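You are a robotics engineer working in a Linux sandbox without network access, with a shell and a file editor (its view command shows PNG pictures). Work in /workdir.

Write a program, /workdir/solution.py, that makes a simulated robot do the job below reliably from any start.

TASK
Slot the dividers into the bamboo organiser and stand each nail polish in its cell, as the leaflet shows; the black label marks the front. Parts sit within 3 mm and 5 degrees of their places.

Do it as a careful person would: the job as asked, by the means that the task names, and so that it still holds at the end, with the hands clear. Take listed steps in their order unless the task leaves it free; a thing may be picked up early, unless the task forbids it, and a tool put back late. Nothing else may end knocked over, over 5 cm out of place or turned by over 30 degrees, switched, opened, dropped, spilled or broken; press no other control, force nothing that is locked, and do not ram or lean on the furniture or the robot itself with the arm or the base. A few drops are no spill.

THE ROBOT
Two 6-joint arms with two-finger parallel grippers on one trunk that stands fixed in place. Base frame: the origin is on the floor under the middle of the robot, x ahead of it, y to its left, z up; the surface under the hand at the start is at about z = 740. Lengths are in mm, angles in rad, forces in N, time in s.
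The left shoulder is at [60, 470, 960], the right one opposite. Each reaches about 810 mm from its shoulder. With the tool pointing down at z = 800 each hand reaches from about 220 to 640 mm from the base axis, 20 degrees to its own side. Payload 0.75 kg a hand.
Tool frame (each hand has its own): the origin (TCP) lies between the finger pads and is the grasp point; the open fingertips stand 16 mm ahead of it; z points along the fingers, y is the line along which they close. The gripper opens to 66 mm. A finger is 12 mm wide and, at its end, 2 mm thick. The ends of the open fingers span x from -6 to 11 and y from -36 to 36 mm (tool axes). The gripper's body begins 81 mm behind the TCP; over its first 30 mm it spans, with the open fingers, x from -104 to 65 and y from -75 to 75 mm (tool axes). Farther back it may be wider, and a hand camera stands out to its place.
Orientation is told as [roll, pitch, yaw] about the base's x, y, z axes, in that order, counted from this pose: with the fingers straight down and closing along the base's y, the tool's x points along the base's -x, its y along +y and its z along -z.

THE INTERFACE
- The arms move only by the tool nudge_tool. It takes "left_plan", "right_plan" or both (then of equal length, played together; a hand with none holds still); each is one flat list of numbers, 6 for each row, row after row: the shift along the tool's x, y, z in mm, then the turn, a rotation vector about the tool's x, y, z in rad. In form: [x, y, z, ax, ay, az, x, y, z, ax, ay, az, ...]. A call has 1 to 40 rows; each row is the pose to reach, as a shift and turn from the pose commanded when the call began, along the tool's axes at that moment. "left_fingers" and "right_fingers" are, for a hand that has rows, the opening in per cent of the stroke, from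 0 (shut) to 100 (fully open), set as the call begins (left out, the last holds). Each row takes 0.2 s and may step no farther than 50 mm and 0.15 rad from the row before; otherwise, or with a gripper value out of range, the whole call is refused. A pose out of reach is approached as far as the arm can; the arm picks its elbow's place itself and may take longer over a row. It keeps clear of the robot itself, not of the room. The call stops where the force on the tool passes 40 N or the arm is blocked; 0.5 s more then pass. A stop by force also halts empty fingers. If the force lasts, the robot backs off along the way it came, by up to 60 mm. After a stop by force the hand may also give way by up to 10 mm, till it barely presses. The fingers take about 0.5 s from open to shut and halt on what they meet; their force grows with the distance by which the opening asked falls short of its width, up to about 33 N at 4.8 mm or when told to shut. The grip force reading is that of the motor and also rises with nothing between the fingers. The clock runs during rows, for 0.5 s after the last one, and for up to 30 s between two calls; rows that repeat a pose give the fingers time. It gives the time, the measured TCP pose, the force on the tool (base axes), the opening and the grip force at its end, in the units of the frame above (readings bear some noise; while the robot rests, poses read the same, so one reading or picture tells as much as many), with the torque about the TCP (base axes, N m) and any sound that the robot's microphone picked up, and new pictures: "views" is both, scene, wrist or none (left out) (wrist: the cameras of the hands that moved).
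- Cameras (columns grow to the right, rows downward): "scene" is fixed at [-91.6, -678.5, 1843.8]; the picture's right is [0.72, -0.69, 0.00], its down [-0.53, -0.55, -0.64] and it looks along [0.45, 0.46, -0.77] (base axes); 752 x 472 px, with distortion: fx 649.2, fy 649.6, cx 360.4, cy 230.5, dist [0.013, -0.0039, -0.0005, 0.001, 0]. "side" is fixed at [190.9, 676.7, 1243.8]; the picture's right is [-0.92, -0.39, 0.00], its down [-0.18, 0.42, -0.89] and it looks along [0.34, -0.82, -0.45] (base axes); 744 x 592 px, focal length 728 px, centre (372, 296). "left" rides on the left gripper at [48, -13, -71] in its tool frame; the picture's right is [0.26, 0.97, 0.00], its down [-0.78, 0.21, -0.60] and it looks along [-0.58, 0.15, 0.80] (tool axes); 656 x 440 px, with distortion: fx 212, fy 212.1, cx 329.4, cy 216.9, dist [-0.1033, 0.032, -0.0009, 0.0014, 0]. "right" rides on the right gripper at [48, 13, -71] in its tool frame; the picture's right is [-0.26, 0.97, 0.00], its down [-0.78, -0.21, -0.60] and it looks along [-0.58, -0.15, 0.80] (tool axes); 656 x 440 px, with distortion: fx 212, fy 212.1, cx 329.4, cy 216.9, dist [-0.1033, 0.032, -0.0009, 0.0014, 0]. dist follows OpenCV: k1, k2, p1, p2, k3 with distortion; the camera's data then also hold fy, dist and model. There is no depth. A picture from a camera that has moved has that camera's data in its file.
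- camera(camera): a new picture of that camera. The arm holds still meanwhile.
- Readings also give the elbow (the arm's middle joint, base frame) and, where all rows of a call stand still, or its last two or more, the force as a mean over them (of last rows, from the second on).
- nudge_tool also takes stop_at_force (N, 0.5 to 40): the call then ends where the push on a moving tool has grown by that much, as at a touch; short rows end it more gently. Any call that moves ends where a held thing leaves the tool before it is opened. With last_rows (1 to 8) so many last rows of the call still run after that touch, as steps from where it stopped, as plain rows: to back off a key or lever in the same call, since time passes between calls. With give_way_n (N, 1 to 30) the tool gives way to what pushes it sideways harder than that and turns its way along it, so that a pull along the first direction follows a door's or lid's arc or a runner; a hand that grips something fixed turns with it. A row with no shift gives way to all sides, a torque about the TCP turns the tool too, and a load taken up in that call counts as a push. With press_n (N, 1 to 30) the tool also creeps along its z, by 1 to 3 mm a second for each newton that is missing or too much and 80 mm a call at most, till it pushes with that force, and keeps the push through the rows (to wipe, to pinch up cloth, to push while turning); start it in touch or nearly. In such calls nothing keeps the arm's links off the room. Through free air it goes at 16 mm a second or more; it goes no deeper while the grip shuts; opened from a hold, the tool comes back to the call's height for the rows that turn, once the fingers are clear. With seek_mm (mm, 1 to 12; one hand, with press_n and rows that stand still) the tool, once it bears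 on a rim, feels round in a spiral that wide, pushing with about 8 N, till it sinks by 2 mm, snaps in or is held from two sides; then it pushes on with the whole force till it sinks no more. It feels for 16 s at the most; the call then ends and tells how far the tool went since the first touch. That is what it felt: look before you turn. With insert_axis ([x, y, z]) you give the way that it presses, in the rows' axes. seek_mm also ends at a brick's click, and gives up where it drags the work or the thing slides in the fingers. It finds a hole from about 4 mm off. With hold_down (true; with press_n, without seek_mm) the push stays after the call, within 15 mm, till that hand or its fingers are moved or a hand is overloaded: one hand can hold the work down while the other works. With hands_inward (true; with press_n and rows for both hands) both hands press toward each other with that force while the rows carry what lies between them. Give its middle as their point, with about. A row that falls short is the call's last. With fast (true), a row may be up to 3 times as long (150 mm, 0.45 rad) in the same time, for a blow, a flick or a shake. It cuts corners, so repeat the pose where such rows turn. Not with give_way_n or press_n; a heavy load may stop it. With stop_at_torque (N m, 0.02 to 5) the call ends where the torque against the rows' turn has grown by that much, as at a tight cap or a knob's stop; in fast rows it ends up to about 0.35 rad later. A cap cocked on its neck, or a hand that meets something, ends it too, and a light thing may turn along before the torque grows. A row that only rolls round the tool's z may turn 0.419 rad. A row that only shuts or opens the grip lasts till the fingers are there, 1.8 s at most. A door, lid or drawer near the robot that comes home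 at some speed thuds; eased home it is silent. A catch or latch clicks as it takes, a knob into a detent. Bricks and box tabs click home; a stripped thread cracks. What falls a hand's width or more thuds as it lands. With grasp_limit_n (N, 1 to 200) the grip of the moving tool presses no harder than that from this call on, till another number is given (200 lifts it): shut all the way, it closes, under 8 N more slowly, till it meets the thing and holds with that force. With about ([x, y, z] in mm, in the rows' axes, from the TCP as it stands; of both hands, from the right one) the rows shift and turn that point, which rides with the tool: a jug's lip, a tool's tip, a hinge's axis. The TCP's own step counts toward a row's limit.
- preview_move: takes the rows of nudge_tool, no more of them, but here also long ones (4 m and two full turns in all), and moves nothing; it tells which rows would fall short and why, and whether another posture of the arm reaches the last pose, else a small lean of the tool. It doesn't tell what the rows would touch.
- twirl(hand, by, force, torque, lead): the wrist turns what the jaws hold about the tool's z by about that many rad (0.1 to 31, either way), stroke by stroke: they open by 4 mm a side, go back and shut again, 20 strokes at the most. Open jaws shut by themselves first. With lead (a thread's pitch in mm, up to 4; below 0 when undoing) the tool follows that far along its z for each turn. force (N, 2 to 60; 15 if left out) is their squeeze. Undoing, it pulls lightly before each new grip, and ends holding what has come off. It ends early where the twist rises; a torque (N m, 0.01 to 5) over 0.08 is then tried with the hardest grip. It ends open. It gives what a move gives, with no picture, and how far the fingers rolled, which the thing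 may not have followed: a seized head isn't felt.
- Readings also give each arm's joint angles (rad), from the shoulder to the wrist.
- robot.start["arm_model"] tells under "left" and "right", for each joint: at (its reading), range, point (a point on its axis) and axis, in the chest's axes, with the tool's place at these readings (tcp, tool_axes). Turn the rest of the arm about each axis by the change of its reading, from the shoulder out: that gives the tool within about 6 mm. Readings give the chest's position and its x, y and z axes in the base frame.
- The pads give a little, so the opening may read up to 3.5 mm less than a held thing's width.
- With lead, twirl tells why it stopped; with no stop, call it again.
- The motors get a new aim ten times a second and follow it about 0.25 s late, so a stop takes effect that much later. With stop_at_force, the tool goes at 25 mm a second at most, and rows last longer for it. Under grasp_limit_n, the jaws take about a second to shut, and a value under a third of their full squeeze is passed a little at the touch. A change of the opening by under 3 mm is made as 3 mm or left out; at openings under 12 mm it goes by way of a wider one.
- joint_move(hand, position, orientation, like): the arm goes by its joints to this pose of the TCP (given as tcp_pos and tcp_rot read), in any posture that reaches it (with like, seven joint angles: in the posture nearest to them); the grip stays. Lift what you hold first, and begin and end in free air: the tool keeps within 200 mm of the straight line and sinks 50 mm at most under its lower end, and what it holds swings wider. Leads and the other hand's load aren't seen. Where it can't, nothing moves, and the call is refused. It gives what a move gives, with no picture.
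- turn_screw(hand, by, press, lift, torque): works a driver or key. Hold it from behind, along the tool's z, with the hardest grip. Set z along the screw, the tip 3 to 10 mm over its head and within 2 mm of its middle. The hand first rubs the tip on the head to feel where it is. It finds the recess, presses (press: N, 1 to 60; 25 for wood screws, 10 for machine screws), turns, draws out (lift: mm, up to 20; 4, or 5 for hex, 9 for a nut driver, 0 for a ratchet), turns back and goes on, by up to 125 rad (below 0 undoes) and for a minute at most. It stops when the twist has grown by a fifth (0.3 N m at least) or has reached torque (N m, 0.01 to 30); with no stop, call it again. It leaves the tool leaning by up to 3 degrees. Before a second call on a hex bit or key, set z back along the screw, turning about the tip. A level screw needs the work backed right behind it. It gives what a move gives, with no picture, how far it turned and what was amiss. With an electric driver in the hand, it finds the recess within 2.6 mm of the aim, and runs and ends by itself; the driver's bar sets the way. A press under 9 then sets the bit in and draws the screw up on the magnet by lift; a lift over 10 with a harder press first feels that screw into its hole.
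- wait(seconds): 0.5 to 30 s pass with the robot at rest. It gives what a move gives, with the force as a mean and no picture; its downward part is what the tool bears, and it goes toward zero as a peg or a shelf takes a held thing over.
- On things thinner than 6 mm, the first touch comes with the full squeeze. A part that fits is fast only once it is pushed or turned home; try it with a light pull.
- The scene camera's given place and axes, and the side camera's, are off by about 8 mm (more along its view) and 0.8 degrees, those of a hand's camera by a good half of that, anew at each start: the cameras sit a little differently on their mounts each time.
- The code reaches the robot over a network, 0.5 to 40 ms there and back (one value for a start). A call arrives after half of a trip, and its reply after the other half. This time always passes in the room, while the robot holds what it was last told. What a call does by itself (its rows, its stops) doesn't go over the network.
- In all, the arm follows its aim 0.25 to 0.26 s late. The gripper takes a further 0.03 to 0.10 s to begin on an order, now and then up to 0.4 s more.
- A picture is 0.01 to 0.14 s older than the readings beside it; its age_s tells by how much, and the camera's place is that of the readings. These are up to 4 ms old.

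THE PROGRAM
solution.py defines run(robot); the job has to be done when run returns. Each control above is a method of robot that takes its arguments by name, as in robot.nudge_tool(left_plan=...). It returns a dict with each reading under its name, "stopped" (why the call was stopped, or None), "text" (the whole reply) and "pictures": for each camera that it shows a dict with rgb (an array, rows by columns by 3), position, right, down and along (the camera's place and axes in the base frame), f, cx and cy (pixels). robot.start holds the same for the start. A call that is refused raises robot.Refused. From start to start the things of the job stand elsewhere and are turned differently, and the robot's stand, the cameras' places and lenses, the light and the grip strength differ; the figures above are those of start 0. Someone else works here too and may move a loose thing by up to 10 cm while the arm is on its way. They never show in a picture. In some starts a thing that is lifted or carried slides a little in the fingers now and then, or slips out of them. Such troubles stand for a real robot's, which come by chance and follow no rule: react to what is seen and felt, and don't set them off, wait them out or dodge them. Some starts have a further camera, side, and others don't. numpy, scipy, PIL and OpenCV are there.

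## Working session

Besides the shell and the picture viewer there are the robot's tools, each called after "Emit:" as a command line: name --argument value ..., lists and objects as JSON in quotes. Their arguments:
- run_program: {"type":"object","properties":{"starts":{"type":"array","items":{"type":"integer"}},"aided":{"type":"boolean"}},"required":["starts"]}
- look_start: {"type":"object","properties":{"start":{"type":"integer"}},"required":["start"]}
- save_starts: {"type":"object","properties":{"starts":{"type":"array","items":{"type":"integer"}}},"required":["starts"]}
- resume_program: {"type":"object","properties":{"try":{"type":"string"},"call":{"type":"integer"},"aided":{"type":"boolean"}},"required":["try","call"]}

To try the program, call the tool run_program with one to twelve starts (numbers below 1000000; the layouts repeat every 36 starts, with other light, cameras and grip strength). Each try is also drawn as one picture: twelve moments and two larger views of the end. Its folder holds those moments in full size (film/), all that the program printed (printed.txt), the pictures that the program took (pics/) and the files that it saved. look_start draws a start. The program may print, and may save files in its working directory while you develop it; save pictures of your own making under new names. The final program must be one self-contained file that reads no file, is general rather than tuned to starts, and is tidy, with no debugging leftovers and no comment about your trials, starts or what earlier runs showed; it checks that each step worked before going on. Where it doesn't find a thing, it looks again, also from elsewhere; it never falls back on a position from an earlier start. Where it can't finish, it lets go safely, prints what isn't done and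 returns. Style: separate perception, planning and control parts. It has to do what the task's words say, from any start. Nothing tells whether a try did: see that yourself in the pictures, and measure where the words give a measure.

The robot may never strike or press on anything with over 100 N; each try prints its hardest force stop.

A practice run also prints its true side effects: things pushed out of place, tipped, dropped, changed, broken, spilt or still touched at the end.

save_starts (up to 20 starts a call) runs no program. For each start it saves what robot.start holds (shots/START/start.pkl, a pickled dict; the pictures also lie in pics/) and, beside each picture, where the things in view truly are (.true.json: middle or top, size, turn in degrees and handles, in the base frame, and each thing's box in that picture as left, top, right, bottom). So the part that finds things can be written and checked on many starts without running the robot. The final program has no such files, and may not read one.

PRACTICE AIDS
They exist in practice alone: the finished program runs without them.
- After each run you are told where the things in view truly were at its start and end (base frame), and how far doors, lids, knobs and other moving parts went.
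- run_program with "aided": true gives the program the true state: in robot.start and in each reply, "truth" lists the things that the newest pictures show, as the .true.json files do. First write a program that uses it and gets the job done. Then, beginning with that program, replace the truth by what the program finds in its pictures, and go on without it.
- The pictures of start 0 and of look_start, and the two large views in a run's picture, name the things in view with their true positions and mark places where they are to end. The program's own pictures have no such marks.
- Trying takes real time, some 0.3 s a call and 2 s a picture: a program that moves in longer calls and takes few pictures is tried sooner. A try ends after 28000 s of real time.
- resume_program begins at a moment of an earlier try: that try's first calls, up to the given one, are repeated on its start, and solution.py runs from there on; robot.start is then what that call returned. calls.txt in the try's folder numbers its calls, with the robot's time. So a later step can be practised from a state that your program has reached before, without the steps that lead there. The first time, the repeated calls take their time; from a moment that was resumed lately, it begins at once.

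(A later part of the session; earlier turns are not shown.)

```bash
cd /workdir && cat src/60_planning* src/65_places*
```

```text
# --------------------------------------------------------------------------------------------------
# Planning, part 1: grips. A part is best taken so that it can go straight to its place. One that has
# fallen is taken as it can be, and set down where it can be taken better.
# --------------------------------------------------------------------------------------------------

Grip = collections.namedtuple("Grip", "tool opening width")

TILTS = np.radians([10, 15, 20, 25, 30, 34, 38, 42])
DIVIDER_TILTS = TILTS[:6]
TURNS = np.array([flat_pose(0, 0, 0, angle) for angle in np.radians(np.arange(0, 360, 10))])
TURNING_COSTS = 30 * np.minimum(np.abs(wrap(np.radians(np.arange(0, 360, 10)))), 0.5)
EASY_REACH, DETOUR = 18.0, 90.0
DIVIDER_LIFT, BOTTLE_LIFT = 62.0, BOTTLE_HEIGHT + 20
STAND_FRONT, STAND_TOP = 188.0, 845.0
HAND_CORNERS = np.array([(x, side * y, z) for x, y, z in ((67, 28, -71), (40, 75, -81), (-40, 75, -81), (-115, 25, -95))
                         for side in (-1, 1)], float)
WALL_OPENING, DIVIDER_OPENING, EDGE_OPENING, BOTTLE_OPENING, BOTTLE_RELEASE = 38.0, 19.0, 56.0, 44.0, 32.0


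def heading(chain, points):
    return np.arctan2(points[..., 1] - chain.shoulder[1], points[..., 0] - chain.shoulder[0])


def askew(chain, tools):
    """How far the tool is turned from facing away from the shoulder."""
    return np.abs(wrap(np.arctan2(-tools[..., 0, 1], tools[..., 1, 1]) - heading(chain, tools[..., :3, 3])))


def tilt_of(held):
    """The tool's tilt when it holds an upright part at this pose in the part's frame."""
    return np.arctan2(-held[..., 2, 0], -held[..., 2, 2])


def backed(tool, way):
    """The tool drawn back, as nearly upward as can be without moving its fingers sideways."""
    return shifted(tool, way * unit(Z - tool[:3, 1] * tool[2, 1]))


def strain(chain, tools, lift):
    """The overreach with the tool at these poses or lifted from them; infinite on the robot's stand."""
    lifted = tools + pose(Z * lift) - np.eye(4)
    corners = (tools[..., None, :3, :3] @ HAND_CORNERS[:, :, None])[..., 0] + tools[..., None, :3, 3]
    on_stand = ((corners[..., 0] < STAND_FRONT) & (corners[..., 2] < STAND_TOP)).any(-1)
    return np.where(on_stand, np.inf, np.maximum(chain.overreach(tools), chain.overreach(lifted)))


def effort(overreach, tilt=0.0):
    """A cost that prefers an upright tool and a bent arm."""
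    return np.where(overreach > 0, np.inf, np.degrees(np.abs(tilt)) + 1.2 * np.maximum(overreach + EASY_REACH, 0))


def crowding(grip, obstacles):
    """A cost of how deep some points lie in the hand, with 3 mm to spare, as its fingers open or shut."""
    local = apply(inverse(grip.tool), obstacles)
    boxes = np.vstack([hand_shape(opening).boxes for opening in np.linspace(grip.width, grip.opening, 3)])
    local = local[(np.abs(local[:, 1]) < 81) & (np.abs(local[:, 0] + 26) < 100) & (local[:, 2] < 21)][:, None]
    depth = np.minimum(local - boxes[:, 0], boxes[:, 1] - local).min(-1).max(initial=-3) + 3
    return 5 * depth + 3 * max(depth - 5, 0) ** 2


def lowest_point(grip):
    """The height of the open fingers' lowest point, or of the hand's less some room to spare."""
    fingers = np.vstack([(hull + Y * grip.opening / 2) * (1, side, 1) for hull in FINGER_HULLS for side in (-1, 1)])
    return min(apply(grip.tool, fingers)[:, 2].min(), apply(grip.tool, HAND_CORNERS)[:, 2].min() - 20)


def cheapest(chain, options, obstacles, floor):
    """Of some (cost, grip) pairs, the best when crowding is counted in; its grip is None if none will do."""
    least, best = np.inf, None
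    for cost, grip in sorted(options, key=lambda option: option[0]):
        if cost >= least:
            break
        if lowest_point(grip) > floor:
            cost += crowding(grip, obstacles)
            if cost < least and chain.is_easy(grip.tool):
                least, best = cost, grip
    return least, best


def top_grip(along, tilt, depth):
    """The tool's pose for holding a top edge that runs along x, the fingers centred on a point of it."""
    return tool_pose((along + (5 + depth) * np.sin(tilt), 0, -depth), 0, tilt)


def best_hold(kind, tilt):
    """Dividers are held deep, and midway between two notches, so that the fingers end up inside cells."""
    return (0 if kind == "long" else -PITCH / 2), tilt, (15 if tilt < 0.48 else 10)


def serves(kind, held):
    """Whether a divider that is held so can go into its slot, the fingers passing those that it crosses."""
    tilt = tilt_of(held)
    along = np.abs(held[..., 0, 3] - (5 - held[..., 2, 3]) * np.sin(tilt))
    placed = along < PITCH + 5 if kind == "long" else np.abs(along - PITCH / 2) < 9
    return placed & (held[..., 1, 1] > 0.9) & (tilt > -0.05) & (tilt < 0.65)


def facing_away(chain, place):
    """A divider's pose or the same turned end for end, whichever points away from the shoulder."""
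    return nearest_half_turn(place, flat_pose(0, 0, 0, heading(chain, place[:3, 3])))


def face_grips(chain, kind, place, slot):
    """Grips on a divider's faces, with their costs. The shutting fingers right a leaning one about its bottom edge."""
    end, holds, costs = DIVIDER_HALF[kind] - 10, [], []
    for along, tilt, depth in itertools.product(np.unique(np.clip(grid_lines(21) / 2, -end, end)),
                                                (-0.26, 0, *DIVIDER_TILTS, 0.8), (15, 10, 5)):
        best_along, _, deepest = best_hold(kind, tilt)
        if depth <= deepest:
            holds.append(top_grip(along, tilt, depth))
            costs.append(abs(along - best_along) / 1.2 + 5 * (deepest - depth) + 200 * max(0.17 - tilt, 0))
    holds, lean = np.array(holds), np.arctan2(place[2, 1], place[2, 2])
    in_slot = np.where(serves(kind, holds), strain(chain, slot @ holds, DIVIDER_LIFT), np.inf)
    for hand_lean, facing in itertools.product(np.radians([0, 15, 30, 45]), (np.eye(4), HALF_TURN)):
        if -0.13 < abs(lean) - hand_lean < 0.95:
            slant = lean - np.copysign(hand_lean, lean)
            tools = place @ turn_about(-Z * DIVIDER_HEIGHT, X, -slant) @ pose(-10 * np.sin(slant) * Y) @ facing @ holds
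            here = strain(chain, tools, DIVIDER_LIFT)
            efforts = np.minimum(effort(np.maximum(here, in_slot), tilt_of(holds)), DETOUR + effort(here, tilt_of(holds)))
            for tool, cost in zip(tools, costs + efforts + 6 * askew(chain, tools) + 40 * abs(slant) + 20 * hand_lean):
                yield cost, Grip(tool, DIVIDER_OPENING + 62 * abs(np.sin(slant)), DIVIDER_THICKNESS)


def edge_grips(chain, kind, place):
    """Grips across the long edges of a divider that lies about flat, with their costs."""
    flat = place @ pose(-Z * DIVIDER_HEIGHT / 2, turn(X, -np.copysign(np.pi / 2, place[2, 1])))
    alongs = np.r_[grid_lines(3 if kind == "long" else 4), np.multiply((-1, 1), DIVIDER_HALF[kind] - 7)]
    for facing, along, tilt in itertools.product((np.eye(4), HALF_TURN), alongs, np.radians(np.arange(-24, 37, 12))):
        tool = flat @ facing @ tool_pose((along, 0, 5 * abs(np.sin(tilt)) - 3.5), 0, tilt) @ pose((-3.5, 0, -15.6))
        if flat[2, 2] > 0.8:
            cost = 2 * DETOUR + effort(strain(chain, tool, DIVIDER_LIFT), tilt) + abs(along) / 6 + 6 * askew(chain, tool)
            yield cost, Grip(tool, EDGE_OPENING, DIVIDER_HEIGHT)


def entry_pose(kind, inset, near, far):
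    """A divider in its slot's frame: drawn back by inset from the near wall, its ends this high over the rim."""
    half = DIVIDER_HALF[kind]
    return pose((inset - half, 0, near), turn(Y, (near - far) / (2 * half))) @ pose((half, 0, DIVIDER_HEIGHT))


def cap_grip(tilt, yaw=0.0, cap=Z * CAP_MIDDLE):
    """The tool's pose with the pads on the middle of a bottle's cap."""
    return tool_pose(cap, yaw, tilt) @ pose(-PAD_MIDDLE)


def cell_costs(chain, tools, obstacles):
    """The cost of standing a bottle in its cell with the tool at each of these poses."""
    costs = effort(strain(chain, tools, BOTTLE_LIFT)) + np.where(askew(chain, tools) < 1.2, 6 * askew(chain, tools), np.inf)
    for index in np.flatnonzero(np.isfinite(costs)):
        costs[index] += crowding(Grip(tools[index], BOTTLE_RELEASE, 2 * CAP_RADIUS), obstacles)
    return costs


def standing_grips(chain, place, cell, obstacles):
    """Grips on a standing bottle, with their costs; the best ones let it stand in its cell turned as it is now."""
    for tilt in (*TILTS[2:], 0.9, 1.05, 1.2):
        tools, in_cell = place @ TURNS @ cap_grip(tilt), cell_costs(chain, cell @ TURNS @ cap_grip(tilt), obstacles)
        costs = effort(strain(chain, tools, BOTTLE_LIFT), tilt) + 6 * askew(chain, tools)
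        for index, (tool, cost) in enumerate(zip(tools, costs)):
            onward = (in_cell + np.roll(TURNING_COSTS, index)).min() if tilt <= TILTS[-1] else np.inf
            yield cost + min(onward, DETOUR), Grip(tool, BOTTLE_OPENING, 2 * CAP_RADIUS)


def lying_grips(chain, place):
    """Grips on a fallen bottle's cap, with their costs; the best ones let the hand stand it up."""
    for half_turns, tilt in itertools.product((0, 1), np.radians(np.arange(-50, 66, 5))):
        tool = cap_grip(tilt, np.arctan2(place[1, 2], place[0, 2]) + half_turns * np.pi, apply(place, Z * CAP_MIDDLE))
        upright = tilt_of(inverse(place) @ tool)
        if abs(upright) < 2.0:
            cost = effort(strain(chain, tool, BOTTLE_LIFT), tilt / 2) + 6 * askew(chain, tool) + 40 * abs(upright - 0.2)
            yield cost + DETOUR * (not -0.9 < upright < 1.3), Grip(tool, BOTTLE_OPENING, 2 * CAP_RADIUS)


def plan_grip(scene, chain, name, failed):
    """The best grip on a part, however it stands or lies, shunning the tool poses that have failed; or None."""
    place, goal, obstacles = scene.pose(name), scene.pose("organiser") @ PARTS[name], scene.obstacles(name)
    if name in SLOTS:
        kind = DIVIDER_KINDS[name]
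        options = [*face_grips(chain, kind, place, facing_away(chain, goal)), *edge_grips(chain, kind, place)]
    else:
        options = standing_grips(chain, place, goal, obstacles) if scene.is_upright(name) else lying_grips(chain, place)
    options = [(cost + 25 * sum(np.linalg.norm(grip.tool[:3, 3] - tool[:3, 3]) < 20 for tool in failed), grip) for cost, grip in options]
    floor = min(TABLE + FLOOR + 1, apply(place, scene.shapes[name].surface())[:, 2].min() - 2.5)
    return cheapest(chain, options, obstacles, floor)[1]


def plan_turn(scene, chain, colour):
    """The turn with which the held bottle is best stood in its cell, or None if it is not held fit for that."""
    held = scene.pose("right tool", colour)
    costs = TURNING_COSTS + cell_costs(chain, scene.pose("organiser") @ CELLS[colour] @ TURNS @ held, scene.obstacles(colour))
    return TURNS[costs.argmin()] if costs.min() < DETOUR and -0.2 < tilt_of(held) < 0.95 else None


def clearance(places, half, outlines):
    """The gap between a rectangle at each of these poses and the nearest of some convex outlines or the stand."""
    local = np.c_[rectangle(np.eye(4), half), np.zeros(4), np.ones(4)]
    corners = (places[..., None, :2, :] @ local[:, :, None])[..., 0]
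    gaps = [corners[..., 0].min(-1) - STAND_FRONT + 22]
    for outline in outlines:
        normals = np.broadcast_to(unit((np.roll(outline, 1, 0) - outline)[:, ::-1] * (1, -1)), places.shape[:-2] + outline.shape)
        axes = np.concatenate([places[..., :2, :2], np.swapaxes(normals, -1, -2)], -1)
        own, other = corners @ axes, outline @ axes
        gaps.append(np.maximum(own.min(-2) - other.max(-2), other.min(-2) - own.max(-2)).max(-1))
    return np.min(gaps, axis=0)


def table_rests(chain, name, held, points, outlines):
    """Poses of a held part on free spots of the table, with their costs: upright, else lying, else as it hangs."""
    span = np.vstack(outlines)[:, 1]
    spots = np.array([flat_pose(x, y, TABLE, heading(chain, np.array([x, y])) + yaw) for x in range(280, 500, 35)
                      for y in np.arange(span.min() - 70, span.max() + 70, 35) for yaw in np.linspace(-1.2, 1.2, 7)])
    room = clearance(spots, (40 if name in CELLS else DIVIDER_HALF[DIVIDER_KINDS[name]], 40), outlines)
    spots, room = spots[room > 15], room[room > 15]
    steep = spots @ tool_pose(Z * 30, 0, DIVIDER_TILTS[-1])
    awkward = (strain(chain, steep, DIVIDER_LIFT) > 0) | ~np.array([chain.is_easy(tool) for tool in steep], bool)
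    costs = np.abs(np.linalg.norm(spots[:, :2, 3] - chain.shoulder[:2], axis=1) - 430) / 10 + np.maximum(50 - room, 0) / 2 + 45 * awkward
    tilts = {0.2: 3 * DETOUR, tilt_of(held): 0} if abs(held[2, 1]) < 0.5 else {0.0: 3 * DETOUR}
    if name in CELLS:
        tilts[tilt_of(held) - np.copysign(np.pi / 2, tilt_of(held))] = 2 * DETOUR
    for tilt, extra in tilts.items():
        place = tool_pose((0, 0, 0), 0, tilt) @ inverse(held)
        place = shifted(place, -np.r_[apply(place, middle_of(name))[:2], apply(place, points)[:, 2].min()])
        yield from zip(costs + extra, spots @ place)


def rim_rests(organiser, held):
    """A divider held by its edges, laid flat across the organiser so that a finger can get under its top edge."""
    up = -np.sign(held[1, 2]) * Z
    for facing, y in itertools.product((np.eye(4), HALF_TURN), 97 - PITCH * np.arange(4)):
        yield organiser @ facing @ pose((0, y, RIM + DIVIDER_THICKNESS / 2), np.array([np.cross(up, Y), up, Y]).T)


def plan_rest(scene, side, outlines):
    """The pose at which to set the held part down, or None."""
    chain, name, width = scene.chains[side], scene.held(side), scene.opening[side]
    held, obstacles = scene.pose(f"{side} tool", name), scene.obstacles(name)
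    rests = list(table_rests(chain, name, held, scene.shapes[name].surface(), outlines))
    for place in rim_rests(scene.pose("organiser"), held) if name in SLOTS and width > DIVIDER_HEIGHT / 2 else ():
        slot = facing_away(chain, scene.pose("organiser") @ SLOTS[name])
        rests.append((cheapest(chain, face_grips(chain, DIVIDER_KINDS[name], place, slot), obstacles, TABLE + FLOOR)[0] / 2, place))
    tools = np.array([place @ held for _, place in rests]).reshape(-1, 4, 4)
    costs = [cost for cost, _ in rests] + effort(strain(chain, tools, DIVIDER_LIFT)) + 6 * askew(chain, tools)
    _, grip = cheapest(chain, [(cost, Grip(tool, width + 16, width)) for cost, tool in zip(costs, tools)], obstacles, TABLE - 3)
    return None if grip is None else grip.tool @ inverse(held)
# --------------------------------------------------------------------------------------------------
# Planning, part 2: where the organiser has to stand for the left hand to reach all its slots and the
# right hand all its cells, how it gets there, and where the cameras look from.
# --------------------------------------------------------------------------------------------------

MOST_EFFORT = 48.0
LOOKOUTS = ((500, 230, 1030, 0.0, 0.2), (540, 340, 990, -0.3, 0.1), (350, 170, 1000, -0.2, 0.5), (330, 180, 1030, 0.0, 0.0),
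            (380, 420, 1030, 0.3, 0.1))


def wall_grips(side):
    """The tool's poses, in the organiser's frame, for holding either side wall; the least tilted first."""
    return [facing @ pose((0, (1 if side == "left" else -1) * (ORGANISER_HALF[1] - 6), RIM)) @ top_grip(x, tilt, 4)
            for tilt in TILTS for x in (-0.5 * PITCH, 0.5 * PITCH, -1.5 * PITCH) for facing in (np.eye(4), HALF_TURN)]


def wall_costs(chain, side, places):
    """The effort of each wall grip (first axis) with the organiser at each pose."""
    costs = []
    for grip in wall_grips(side):
        tools = places @ grip
        outward = np.where(tools[..., 0, 0] < 0, 0, np.inf)
        costs.append(effort(strain(chain, tools, 30), tilt_of(grip)) + outward)
    return np.array(costs)


def plan_wall_grips(chains, path):
    """A grip for each hand that serves for as much of the path as can be, and how many poses that is."""
    costs = {side: np.maximum.accumulate(wall_costs(chains[side], side, path), axis=1) for side in SIDES}
    count = min(np.isfinite(costs[side]).sum(1).max() for side in SIDES)
    return {side: wall_grips(side)[costs[side][:, count - 1].argmin()] for side in SIDES}, count


def divider_strain(chain, places, kind, tilt):
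    """The strain of holding a divider at these poses, with the tool facing away from the shoulder."""
    away = ((places[..., :2, 3] - chain.shoulder[:2]) * places[..., :2, 0]).sum(-1) >= 0
    return strain(chain, np.where(away[..., None, None], places, places @ HALF_TURN) @ top_grip(*best_hold(kind, tilt)), DIVIDER_LIFT)


def bottle_strain(chain, feet, tilt):
    """The strain of holding a bottle at these feet, or carrying it over them, with the tool facing away from the shoulder."""
    out, _, up = apply(cap_grip(tilt), chain.wrist)
    radius = np.linalg.norm(feet[..., :2] - chain.shoulder[:2], axis=-1) + out
    return np.maximum(*[chain.excess(radius, feet[..., 2] + lift + up - chain.shoulder[2]) for lift in (0, BOTTLE_LIFT)])


def stage_efforts(chains, places, stage):
    """The least effort of putting in each part of a stage (first axis) with the organiser at each pose."""
    if stage == "bottles":
        strains = [[bottle_strain(chains["right"], (places @ cell)[..., :3, 3], tilt) for tilt in TILTS] for cell in CELLS.values()]
    else:
        strains = [[divider_strain(chains["left"], places @ slot, stage, tilt) for tilt in DIVIDER_TILTS]
                   for name, slot in SLOTS.items() if DIVIDER_KINDS[name] == stage]
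    return np.array([np.min([effort(s, tilt) for s, tilt in zip(by_tilt, TILTS)], axis=0) for by_tilt in strains])


class SlideMap:
    """The poses to which both hands can slide the organiser past some outlines, and the best ways there."""

    GRID = np.arange(296, 700, 8.0), np.arange(-256, 200, 8.0), np.radians(np.arange(-70, 41, 5))
    SCALE = np.array([1, 1, 130])

    def __init__(self, chains, start, outlines):
        self.chains, self.height = chains, start[2, 3]
        self.facing = np.eye(4) if start[0, 0] > 0 else HALF_TURN
        cells = np.vstack([self._cell(start), list(itertools.product(*self.GRID))])
        places = np.tile(pose(Z * self.height), (len(cells), 1, 1))
        places[:, :2, 3], places[:, :3, :3] = cells[:, :2], Rotation.from_rotvec(np.outer(cells[:, 2], Z)).as_matrix()
        room = clearance(places, ORGANISER_HALF, outlines)
        free = room > min(4, room[0] - 4)
        for side in SIDES:
            free[free] = np.isfinite(wall_costs(chains[side], side, places[free])).any(0)
        free[0] = True
        self.cells, self.places, self.room = cells[free], places[free] @ self.facing, room[free]
        first, second = cKDTree(self.cells * self.SCALE).query_pairs(18.5, output_type="ndarray").T
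        length = np.linalg.norm((self.cells[first] - self.cells[second]) * self.SCALE, axis=1) + 0.01
        tightness = np.maximum(18 - np.minimum(self.room[first], self.room[second]), 0)
        graph = coo_matrix((length * (1 + (tightness / 8) ** 2), (first, second)), (len(self.cells),) * 2)
        self.travel, self.previous = dijkstra(graph, directed=False, indices=0, return_predecessors=True)

    def _cell(self, place):
        return np.r_[place[:2, 3], yaw_of(place @ self.facing)]

    def path(self, goal):
        """Poses from the start to the goal, or as near to it as the organiser gets."""
        misses = np.linalg.norm((self.cells - self._cell(goal)) * self.SCALE, axis=1)
        index = np.where(np.isfinite(self.travel), misses, np.inf).argmin()
        cells = [self._cell(goal)] if misses[index] < 12 else []
        while index >= 0:
            cells.insert(0, self.cells[index])
            index = self.previous[index]
        cells = np.array(cells)
        for _ in range(3):
            cells[1:-1] = (cells[:-2] + cells[1:-1] + cells[2:]) / 3
        return np.array([flat_pose(x, y, self.height, yaw) @ self.facing for x, y, yaw in cells])

    def workplace(self, stages):
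        """The pose that suits the first stage and as many after it as can be, or None."""
        usable = np.isfinite(self.travel) & (self.room > 7)
        places = self.places[usable]
        travel = (self.travel[usable] / 25 + np.maximum(15 - self.room[usable], 0)
                  + 5 * np.abs(self.cells[usable, 2] - self.cells[0, 2]))
        by_stage = [stage_efforts(self.chains, places, stage) for stage in stages]
        for count in range(len(stages), 0, -1):
            efforts = np.concatenate(by_stage[:count])
            costs = np.where(efforts.max(0) < MOST_EFFORT - 8, (efforts.max(0) + efforts.mean(0)) / 2 + travel, np.inf)
            if np.isfinite(costs).any():
                return places[costs.argmin()]
        return None


def lookout_pose(side, x, y, z, yaw, tilt):
    sign = 1 if side == "left" else -1
    return tool_pose((x, sign * y, z), sign * yaw, tilt)


def viewpoints(chain, point):
    """Poses of the tool for its camera to look down at a point from the left, from the right and from straight behind."""
    yaw, found = heading(chain, point), []
    for roll in (-0.4, 0.4, 0.0):
        tools = (turn_about(point, turn(Z, yaw) @ X, roll) @ tool_pose(point, yaw, tilt) @ pose((55, 0, -220))
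                 for tilt in (0.2, 0.05, 0.4, -0.15, 0.6, 0.8))
        found += itertools.islice((tool for tool in tools if chain.overreach(tool) < -10 and chain.is_easy(tool)), 1)
    return found


def watching_pose(chain, point, line=None):
    """The tool's pose for the free hand's camera to look at a point from its own side, and well across a line there; or None."""
    options = []
    for degrees, away, tilt in itertools.product(range(50, 161, 10), (300, 250), (55, 40, 25)):
        yaw = -np.sign(chain.shoulder[1]) * np.radians(degrees)
        eye = point + turn(Z, yaw) @ (-away, 0, 0.57 * away)
        tool = tool_pose(eye, yaw, np.radians(tilt)) @ pose((-48, 0, 71))
        cramped = (max(chain.overreach(tool) + 15, 0) + max(eye[0] - 620, 0)
                   + max(270 - np.linalg.norm(apply(tool, chain.wrist) - chain.shoulder), 0))
        lengthwise = 0 if line is None else max(0.64 - abs(line @ turn(Z, yaw) @ Y), 0)
        options.append((abs(degrees - 110) / 10 - away / 25 - tilt / 10 + cramped + 40 * lengthwise, tool))
    return next((tool for _, tool in sorted(options, key=lambda option: option[0]) if chain.posture(tool) is not None), None)
```

```bash
cd /workdir && cat src/30_vision* src/40_estimate*
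```

```text
# --------------------------------------------------------------------------------------------------
# Perception, part 1: finding shapes in one picture and fitting them to its edges.
# --------------------------------------------------------------------------------------------------

class View:
    """A picture with its lens, and the part of it that the fingers leave free."""

    def __init__(self, picture, camera, cast=(1, 1, 1)):
        self.camera, self.place = camera, None
        self.rgb = np.minimum(picture["rgb"] * (max(cast) / np.array(cast)), 255).astype(np.float32)
        self.focal = np.array([picture["f"], picture.get("fy", picture["f"])])
        self.centre = np.array([picture["cx"], picture["cy"]])
        self.distortion = np.array(picture.get("dist", np.zeros(5)), float)
        self.free = np.zeros(self.rgb.shape[:2], np.uint8)
        self.free[3:-3, 3:-3] = 1

    def project(self, points):
        depth = np.maximum(points[..., 2], 1e-3)
        x, y = np.clip(points[..., 0] / depth, -20, 20), np.clip(points[..., 1] / depth, -20, 20)
        k1, k2, p1, p2, k3 = self.distortion
        r2 = x * x + y * y
        near = np.minimum(r2, 6.0)
        gain = 1 + near * (k1 + near * (k2 + near * k3))
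        return np.stack([x * gain + 2 * p1 * x * y + p2 * (r2 + 2 * x * x),
                         y * gain + p1 * (r2 + 2 * y * y) + 2 * p2 * x * y], -1) * self.focal + self.centre

    def sample(self, pixels, image=None):
        pixels = pixels.astype(np.float32)
        return cv2.remap(self.rgb if image is None else image, pixels[..., 0], pixels[..., 1], cv2.INTER_LINEAR,
                         borderMode=cv2.BORDER_REPLICATE)

    def is_free(self, pixels):
        height, width = self.free.shape
        return self.free[np.clip(np.round(pixels[..., 1]), 0, height - 1).astype(int),
                         np.clip(np.round(pixels[..., 0]), 0, width - 1).astype(int)] > 0

    def mask_fingers(self, tool, opening, margin=6):
        mask = np.zeros_like(self.free)
        mix = np.linspace(0, 1, 7)[:, None, None, None]
        for side, hull in itertools.product((-1, 1), FINGER_HULLS):
            corners = apply(tool, (hull + Y * opening / 2) * (1, side, 1))
            points = (corners[:, None] * mix + corners[None] * (1 - mix)).reshape(-1, 3)
            pixels = np.clip(self.project(points[points[:, 2] > 3]), -3000, 3000)
            cv2.fillConvexPoly(mask, cv2.convexHull(pixels.astype(np.int32)), 1)
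        self.free[cv2.dilate(mask, np.ones((2 * margin + 1,) * 2, np.uint8)) > 0] = 0

    def colour_cast(self):
        """The colour in which the camera shows the grey fingers."""
        fingers = self.rgb[cv2.erode(1 - self.free, np.ones((25, 25), np.uint8)) > 0]
        logs = np.log(np.vstack([fingers[fingers.min(1) > 20], np.ones(3)]))
        return np.exp(np.median(logs - logs.mean(1, keepdims=True), axis=0))


def likeness(rgb, tint):
    """How well the colours of an image match a named tint, from 0 to 1."""
    hues, saturations, values = np.moveaxis(cv2.cvtColor(rgb.astype(np.float32) / 255, cv2.COLOR_RGB2HSV), -1, 0)

    def match(hue, tolerance, least):
        off = np.degrees(wrap(np.radians(hues - hue))) / tolerance
        return np.exp(-off ** 4) * np.clip((saturations - least) / 0.12 + 0.8, 0, 1)

    plain = match(*TINTS[tint]) * np.clip(values / 0.06 - 1.5, 0, 1)
    return np.maximum(plain, match(*GLARING_TINTS[tint]) * (values > 0.96) if tint in GLARING_TINTS else 0).astype(np.float32)


def glare(rgb):
    """How far the colours of an image are washed out to white, from 0 to 1."""
    return np.clip((rgb.min(-1) - 228) / 16, 0, 1)


class EdgeScan:
    """The visible edge points of a shape at a pose, and what the picture shows across each of them."""

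    STEP = 0.5

    def __init__(self, view, shape, place, others, reach, spacing=3.0):
        eye = inverse(place)[:3, 3]
        rows, tangent = self._visible(view, shape, place, others, spacing)
        self.count = len(rows)
        if not self.count:
            return
        points = apply(place, rows[:, :3])
        self.pixels = view.project(points)
        normal = tangent[:, ::-1] * (1, -1)
        inward = view.project(apply(place, rows[:, :3] - 0.2 * rows[:, 9:12])) - self.pixels
        normal *= np.where((normal * inward).sum(1) < 0, -1, 1)[:, None]
        slope = np.stack([((view.project(points + 0.01 * a) - self.pixels) * normal).sum(1) * 100 for a in (X, Y, Z)], 1)
        self.jacobian = np.hstack([slope, np.cross(points, slope)])
        steps = int(reach / self.STEP) + 1
        self.offsets = np.arange(-steps, steps + 1) * self.STEP
        line = self.pixels[:, None] + normal[:, None] * (np.arange(-steps - 2, steps + 3) * self.STEP)[None, :, None]
        colour = sum(view.sample(line + tangent[:, None] * along) for along in (-1.2, 0, 1.2)) / 3
        if isinstance(shape, BottleShape):
            contrast = self._paint_contrast(colour, shape.colour)
        else:
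            contrast = self._wood_contrast(colour, rows[:, 12:], (unit(eye - rows[:, :3]) * rows[:, 9:12]).sum(1) > 0.05)
        usable = view.is_free(line[:, 2:-2])
        self.glare = glare(colour) * (rows[:, 12:] == PAINT)
        self.response = np.where(usable, contrast ** 2 / (contrast ** 2 + 0.15 ** 2), 0.3)
        change = colour[:, 3:-1] - colour[:, 1:-3] + 0.5 * (colour[:, 4:] - colour[:, :-4])
        self.sharpness = np.linalg.norm(change, axis=2) * (contrast > 0.05) * usable

    @staticmethod
    def _visible(view, shape, place, others, spacing):
        eye = inverse(place)[:3, 3]
        rows = shape.edges(eye)
        points = apply(place, rows[:, :3])
        pixels = view.project(points)
        keep = (points[:, 2] > 8) & view.is_free(pixels)
        rows, pixels = rows[keep], pixels[keep]
        tangent = view.project(apply(place, rows[:, :3] + 0.2 * rows[:, 3:6])) - pixels
        keep = np.diff(np.cumsum(np.linalg.norm(tangent, axis=1) * 5 / spacing).astype(int), prepend=-1) > 0
        rows, tangent = rows[keep], unit(tangent[keep])
        lifted = rows[:, :3] + 0.3 * rows[:, 6:9] + 0.3 * rows[:, 9:12] * (rows[:, 12:] != BORDER)
        keep = ~shape.hides(eye, lifted)
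        for other, other_place in others:
            relative = inverse(other_place) @ place
            keep[keep] = ~other.hides(apply(relative, eye), apply(relative, lifted[keep]))
        return rows[keep], tangent[keep]

    @staticmethod
    def _wood_contrast(colour, kind, wood_beyond):
        """Top faces are lighter than what adjoins them, wood is warmer than all else, fingers are darker."""
        light = np.log(colour[..., :2].mean(2) + 20)
        warmth = np.log((colour[..., 0] + 20) / (colour[..., 2] + 20))
        lighter, warmer = light[:, 4:] - light[:, :-4], warmth[:, 4:] - warmth[:, :-4]
        lighter = (np.maximum(lighter * ((kind == TOP) * 1.0 - (kind == DARK)), 0)
                   + np.abs(lighter) * (0.5 * (kind == OUTLINE) + (kind == CUT)))
        warmer = np.maximum(warmer, 0) * np.where((kind == TOP) & wood_beyond[:, None] | (kind == DARK), 0, 1.3)
        return np.hypot(lighter, warmer)

    @staticmethod
    def _paint_contrast(colour, tint):
        """Any change of colour counts, the more so where it leads inward to the bottle's own hue or is cut short by glare."""
        logs = np.log(colour + 20) + 0.25 * np.clip((colour - 215) / 40, 0, 1) ** 2
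        step = logs[:, 4:] - logs[:, :-4]
        hue = np.cos(np.radians(TINTS[tint][0] - np.array([0, 120, 240]))) * np.sqrt(2 / 3)
        return 0.7 * np.linalg.norm(step - 0.5 * step.mean(2, keepdims=True), axis=2) + 1.6 * np.maximum(step @ hue, 0)

    def peaks(self):
        """The offset of the best edge on each line, less what glare eats of a bottle, and its strength."""
        s = self.sharpness
        is_peak = (s[:, 1:-1] >= s[:, :-2]) & (s[:, 1:-1] > s[:, 2:]) & (s[:, :-2] > 0) & (s[:, 2:] > 0)
        nearness = np.exp(-0.5 * (self.offsets[1:-1] / self.offsets[-1] * 1.5) ** 2)
        merit = is_peak * self.response[:, 1:-1] * s[:, 1:-1] ** 0.5 * nearness
        row, best = np.arange(self.count), merit.argmax(1) + 1
        before, at, after = s[row, best - 1], s[row, best], s[row, best + 1]
        found = merit[row, best - 1] > 0
        fine = np.where(found, 0.5 * (before - after) / np.minimum(before - 2 * at + after, -1e-6), 0)
        eaten = 0.55 * self.glare[row, np.maximum(best - 2, 0)]
        return self.offsets[best] + fine * self.STEP - eaten, self.response[row, best] * found


class Fit:
    """A shape's pose in a picture. Its edges ask for a twist from there with matrix @ twist = target."""

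    def __init__(self, view, shape, guess, covariance, others):
        self.view, self.shape, self.others = view, shape, others
        self.pose, self.share, self.count, self.in_view = guess, 0.0, 0, 0
        scale = np.r_[1, 1, 1, 150, 150, 150]
        values, vectors = np.linalg.eigh(covariance * np.outer(scale, scale))
        basis = vectors * np.sqrt(np.maximum(values, 1e-6)) / scale[:, None]
        random = np.random.default_rng(0)
        for part in (1.0, 0.4, 0.15):
            if not self._search(basis * part, random):
                break
        self._refine(basis, np.linalg.solve(basis, pose_twist(self.pose @ inverse(guess))))

    def _search(self, basis, random):
        """Moves to the pose within the prior whose edges respond best; tells whether the prior was wide."""
        probe = EdgeScan(self.view, self.shape, self.pose, self.others, 1, 6.0)
        if probe.count < 4:
            return False
        reach = float(np.clip(2.5 * np.percentile(np.linalg.norm(probe.jacobian @ basis, axis=1), 80), 3, 70))
        scan = EdgeScan(self.view, self.shape, self.pose, self.others, reach, 5.0 if probe.count > 40 else 2.5)
        if scan.count < 4:
            return False
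        effect = scan.jacobian @ basis
        middle, rows = len(scan.offsets) // 2, np.arange(scan.count)
        curvature, axes = np.linalg.eigh(effect.T @ effect / scan.count)
        cloud, blur = random.standard_normal((1500, 6)), reach / 7
        while True:
            smooth = cv2.dilate(scan.response.astype(np.float32), np.ones((1, 2 * int(blur) + 1), np.uint8))
            smooth = cv2.GaussianBlur(smooth, (0, 1), max(blur / scan.STEP * 0.7, 0.5))
            smooth[:, [0, -1]] = 0.1
            for _ in range(2):
                columns = np.clip(np.rint(cloud @ effect.T / scan.STEP).astype(int) + middle, 0, 2 * middle)
                best = cloud[np.argsort(0.003 * (cloud ** 2).sum(1) - smooth[rows, columns].mean(1))[:60]]
                scatter = axes / np.sqrt(np.maximum(curvature, 0) / (0.5 * blur) ** 2 + 6)
                cloud = np.vstack([best, np.repeat(best, 9, 0) + random.standard_normal((540, 6)) @ scatter.T])
            if blur < 1:
                self.pose = twist_pose(basis @ best[0]) @ self.pose
                return reach > 8
            blur *= 0.65

    def _refine(self, basis, moved):
        for reach, tolerance in ((4, 2.0), (3, 1.2), (2, 0.8), (2, 0.6)):
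            scan = EdgeScan(self.view, self.shape, self.pose, self.others, reach)
            if scan.count < 8:
                return
            offset, strength = scan.peaks()
            effect, step = scan.jacobian @ basis, np.zeros(6)
            for _ in range(4):
                weight = strength / (1 + ((offset - effect @ step) / tolerance) ** 2) ** 2
                step = np.linalg.solve(effect.T @ (effect * weight[:, None]) + np.eye(6), effect.T @ (weight * offset) - moved)
            moved = moved + step
            self.pose = twist_pose(basis @ step) @ self.pose
        residual = offset - effect @ step
        self.pixels, self.good = scan.pixels, (strength > 0.3) & (np.abs(residual) < 1.0)
        self.in_view, self.count = scan.count, int(self.good.sum())
        washed_out = scan.glare[:, 4:-4].min(1)
        self.share = float(self.count / np.where(self.good, 1, 1 - 0.75 * washed_out).sum())
        self.surprise = float(np.linalg.norm(moved))
        if isinstance(self.shape, BottleShape):
            self.share *= min(1.0, self._fill() / 0.3)
        orthogonal, self.matrix = np.linalg.qr(scan.jacobian * np.sqrt(weight)[:, None])
        self.target = orthogonal.T @ (residual * np.sqrt(weight))

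    def _fill(self):
        """How much of what lies just inside a bottle's outline has its colour; glare counts little."""
        axis = self.view.project(apply(self.pose, np.outer([20, 30, 50, 60, 70], Z)))
        nearest = axis[np.linalg.norm(self.pixels[:, None] - axis, axis=2).argmin(1)]
        inside = self.view.sample(np.stack([self.pixels + (nearest - self.pixels) * part for part in (0.25, 0.5)]))
        return likeness(inside, self.shape.colour).sum() / (1 - 0.75 * glare(inside)).sum()


def table_grid(height, cell):
    x, y = np.meshgrid(np.arange(150, 860, cell), np.arange(-720, 720, cell), indexing="ij")
    return np.stack([x, y, np.full(x.shape, height)], -1).astype(float)


def propose_wood(view, shape, count=6, cell=5.0):
    """Poses on the table where the picture's bamboo-coloured patches resemble the shape, best first."""
    grid = table_grid(TABLE + shape.boxes[..., 2].mean() + 8, cell)
    pixels = view.project(apply(inverse(view.place), grid))
    wood = np.where(view.is_free(pixels), view.sample(pixels, likeness(view.rgb, "bamboo")), 0.35).astype(np.float32)
    offsets = np.stack(np.meshgrid(*[np.arange(-44, 45) * cell] * 2, indexing="ij"), -1)
    yaws, scores = np.radians(np.arange(-90, 90, 7.5)), []
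    for yaw in yaws:
        local = (offsets @ turn(Z, yaw)[:2, :2])[:, :, None]
        outside = np.maximum(np.maximum(shape.boxes[:, 0, :2] - local, local - shape.boxes[:, 1, :2]), 0)
        distance = np.linalg.norm(outside, axis=-1).min(-1)
        on, off = distance < 7, (distance > 28) & (distance < 60)
        scores.append(cv2.filter2D(wood, -1, (on / on.sum() - off / off.sum()).astype(np.float32)))
    scores, found = np.array(scores), []
    for _ in range(count):
        k, i, j = np.unravel_index(scores.argmax(), scores.shape)
        if scores[k, i, j] < 0.15:
            break
        found.append(flat_pose(*grid[i, j, :2], TABLE, yaws[k]))
        scores[np.arange(k - 2, k + 3) % len(yaws), max(i - 4, 0):i + 5, max(j - 4, 0):j + 5] = -1
    return found


def propose_bottles(view, colour, count=3, cell=4.0):
    """Poses of a standing bottle whose outline this colour fills, and some behind them, as glare may hide its cap."""
    feet = table_grid(TABLE + TRAY_FLOOR, cell)
    toward = unit(view.place[:3, 3] - feet)
    across = unit(np.cross(Z, toward))
    upward = np.cross(toward, across)
    top, foot = Z * BOTTLE_HEIGHT + upward * CAP_RADIUS * toward[..., 2:], -upward * BODY_RADIUS * toward[..., 2:]
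    inside = [Z * z + across * s for z, s in ((32, -12), (32, 12), (24, 0), (42, 0), (56, 0), (68, 0))]
    inside += [top - upward * 3, top - upward * 7]
    outside = [Z * z + across * s for z, s in ((20, -25), (20, 25), (50, -22), (50, 22), (72, -17), (72, 17))]
    outside += [top + upward * 10, foot - upward * 4, foot - upward * 10]
    image = likeness(view.rgb, colour) * view.free
    filled, spilt = (np.mean([view.sample(view.project(apply(inverse(view.place), feet + offset)), image) for offset in offsets], axis=0)
                     for offsets in (inside, outside))
    scores, found = cv2.GaussianBlur(filled - spilt, (0, 0), 0.8), []
    for _ in range(count):
        i, j = np.unravel_index(scores.argmax(), scores.shape)
        if scores[i, j] < 0.35:
            break
        found += [pose(feet[i, j] + np.cross(Z, across[i, j]) * behind) for behind in (0, 10, 20)]
        scores[max(i - 5, 0):i + 6, max(j - 5, 0):j + 6] = -1
    return found


def unexplained(view, tint, known):
    """An image that is 1 where the tint shows, -1 where it does not, and 0 on the fingers and on these known points."""
    pixels = view.project(apply(inverse(view.place), known))
    covered = np.zeros_like(view.free)
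    covered[tuple(np.rint(pixels[view.is_free(pixels)]).astype(int).T[::-1])] = 1
    return (2 * likeness(view.rgb, tint) - 1) * view.free * (1 - cv2.dilate(covered, np.ones((7, 7), np.uint8)))


def propose_dropped(views, shape, tint, known, near):
    """The pose near a point, however tilted, in which a shape covers most of what is unexplained in all the views; or None."""
    images, random = [unexplained(view, tint, known) for view in views], np.random.default_rng(0)

    def evidence(points, blur):
        return np.array([view.sample(view.project(apply(inverse(view.place), points)), cv2.GaussianBlur(image, (0, 0), blur))
                         for view, image in zip(views, images)])

    def remoteness(places):
        return np.minimum(np.linalg.norm((places - near)[..., :2], axis=-1) / 300, 0.7) ** 2

    points = shape.filling(5.0)
    lying = pose(points.mean(0), turn(Y, -np.pi / 2 * isinstance(shape, BottleShape)))
    points = apply(inverse(lying), random.permutation(points)[:90])
    extent = np.ptp(points, axis=0) + 5
    grid = np.vstack([table_grid(TABLE + height, 6.0) for height in range(4, 70, 8)])
    scores = evidence(grid, 2.0).mean(0) - remoteness(grid)
    places = random.choice(grid[scores >= scores.max() - 0.25], 6000)
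    angles = random.uniform(-np.pi, np.pi, places.shape) * (1, 0.08, 1) - np.outer(random.random(len(places)) < 0.2, Y) * np.pi / 2
    turns = Rotation.from_euler("xyz", angles)
    for size in np.geomspace(12, 0.8, 12):
        cloud = points @ turns.as_matrix().transpose(0, 2, 1) + places[:, None]
        areas = [np.abs(turns.inv().apply(unit(view.place[:3, 3] - places))) @ (extent.min() / extent) for view in views]
        sunk = np.maximum(TABLE + 1 - cloud[..., 2].min(1), 0)
        merits = (evidence(cloud, max(size / 3, 1)).mean(2) * np.minimum(areas, 1)).mean(0) - 0.02 * sunk - remoteness(places)
        best = np.repeat(np.argsort(-merits)[:100], 15)
        noise = random.standard_normal((len(best), 6)) * size * (np.arange(len(best)) % 15 > 0)[:, None]
        places = places[best] + turns[best].apply(noise[:, :3] * (extent[0] / 160, 0.6, 0.6))
        turns = turns[best] * Rotation.from_rotvec(noise[:, 3:] / (25, extent[0] / 2, extent[0] / 2))
    return pose(places[0], turns[0].as_matrix()) @ inverse(lying) if merits.max() > 0 else None
# --------------------------------------------------------------------------------------------------
# Perception, part 2: one Kalman filter over the arms' errors, the cameras' mounts and the parts' poses.
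# --------------------------------------------------------------------------------------------------

class Frame:
    """A pose within a parent frame, with six error terms: a twist along its own axes."""

    def __init__(self, parent, local, terms):
        self.parent, self.local, self.terms = parent, local, terms

    def effect(self, place):
        return adjoint(place)

    def correct(self, error):
        self.local = self.local @ twist_pose(error)


class ArmFrame(Frame):
    """The end of an arm, whose six error terms are offsets of the joints' readings."""

    def __init__(self, chain, terms):
        super().__init__(None, np.eye(4), terms)
        self.chain, self.offsets = chain, np.zeros(6)

    def read(self, angles):
        self.angles = angles
        self.local, self.twists = self.chain.forward(angles + self.offsets)

    def effect(self, place):
        return self.twists

    def correct(self, error):
        self.offsets = self.offsets + error
        self.read(self.angles)


class Estimate:
    """A tree of named frames with the joint covariance of their errors."""

    def __init__(self):
        self.frames, self.covariance = {}, np.zeros((0, 0))

    def _terms(self, name, covariance):
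        if name in self.frames:
            terms = self.frames[name].terms
        else:
            terms = slice(len(self.covariance), len(self.covariance) + 6)
            self.covariance = np.pad(self.covariance, (0, 6))
        self.covariance[terms], self.covariance[:, terms] = 0, 0
        self.covariance[terms, terms] = covariance
        return terms

    def put(self, name, parent, local, covariance):
        self.frames[name] = Frame(parent, local, self._terms(name, covariance))

    def put_arm(self, name, chain, covariance):
        self.frames[name] = ArmFrame(chain, self._terms(name, covariance))

    def loosen(self, name, covariance):
        terms = self.frames[name].terms
        self.covariance[terms, terms] += covariance

    def fade(self, name, keep, covariance):
        """Lets a frame's error relax toward zero with this covariance, keeping a part of it."""
        frame = self.frames[name]
        frame.local = twist_pose(pose_twist(frame.local) * keep)
        self.covariance[frame.terms] *= keep
        self.covariance[:, frame.terms] *= keep
        self.loosen(name, covariance * (1 - keep ** 2))

    def _locate(self, name):
        if name is None:
            return np.eye(4), np.zeros((6, len(self.covariance)))
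        frame = self.frames[name]
        place, jacobian = self._locate(frame.parent)
        place = place @ frame.local
        jacobian[:, frame.terms] += frame.effect(place)
        return place, jacobian

    def relation(self, name, within):
        """A frame's pose within another, and how the error terms move it there."""
        (place, jacobian), (base, base_jacobian) = self._locate(name), self._locate(within)
        return inverse(base) @ place, adjoint(inverse(base)) @ (jacobian - base_jacobian)

    def pose(self, name, within=None):
        return self.relation(name, within)[0]

    def predict(self, name, within):
        place, jacobian = self.relation(name, within)
        return place, jacobian @ self.covariance @ jacobian.T

    def learn(self, name, within, fit):
        total = np.zeros(len(self.covariance))
        for _ in range(3):
            place, jacobian = self.relation(name, within)
            effect = fit.matrix @ jacobian
            gain = np.linalg.solve(effect @ self.covariance @ effect.T + np.eye(6), effect @ self.covariance).T
            error = gain @ (fit.target - fit.matrix @ pose_twist(place @ inverse(fit.pose)) + effect @ total)
            for frame in self.frames.values():
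                frame.correct((error - total)[frame.terms])
            total = error
        self.covariance -= gain @ effect @ self.covariance
        self.covariance = (self.covariance + self.covariance.T) / 2
```

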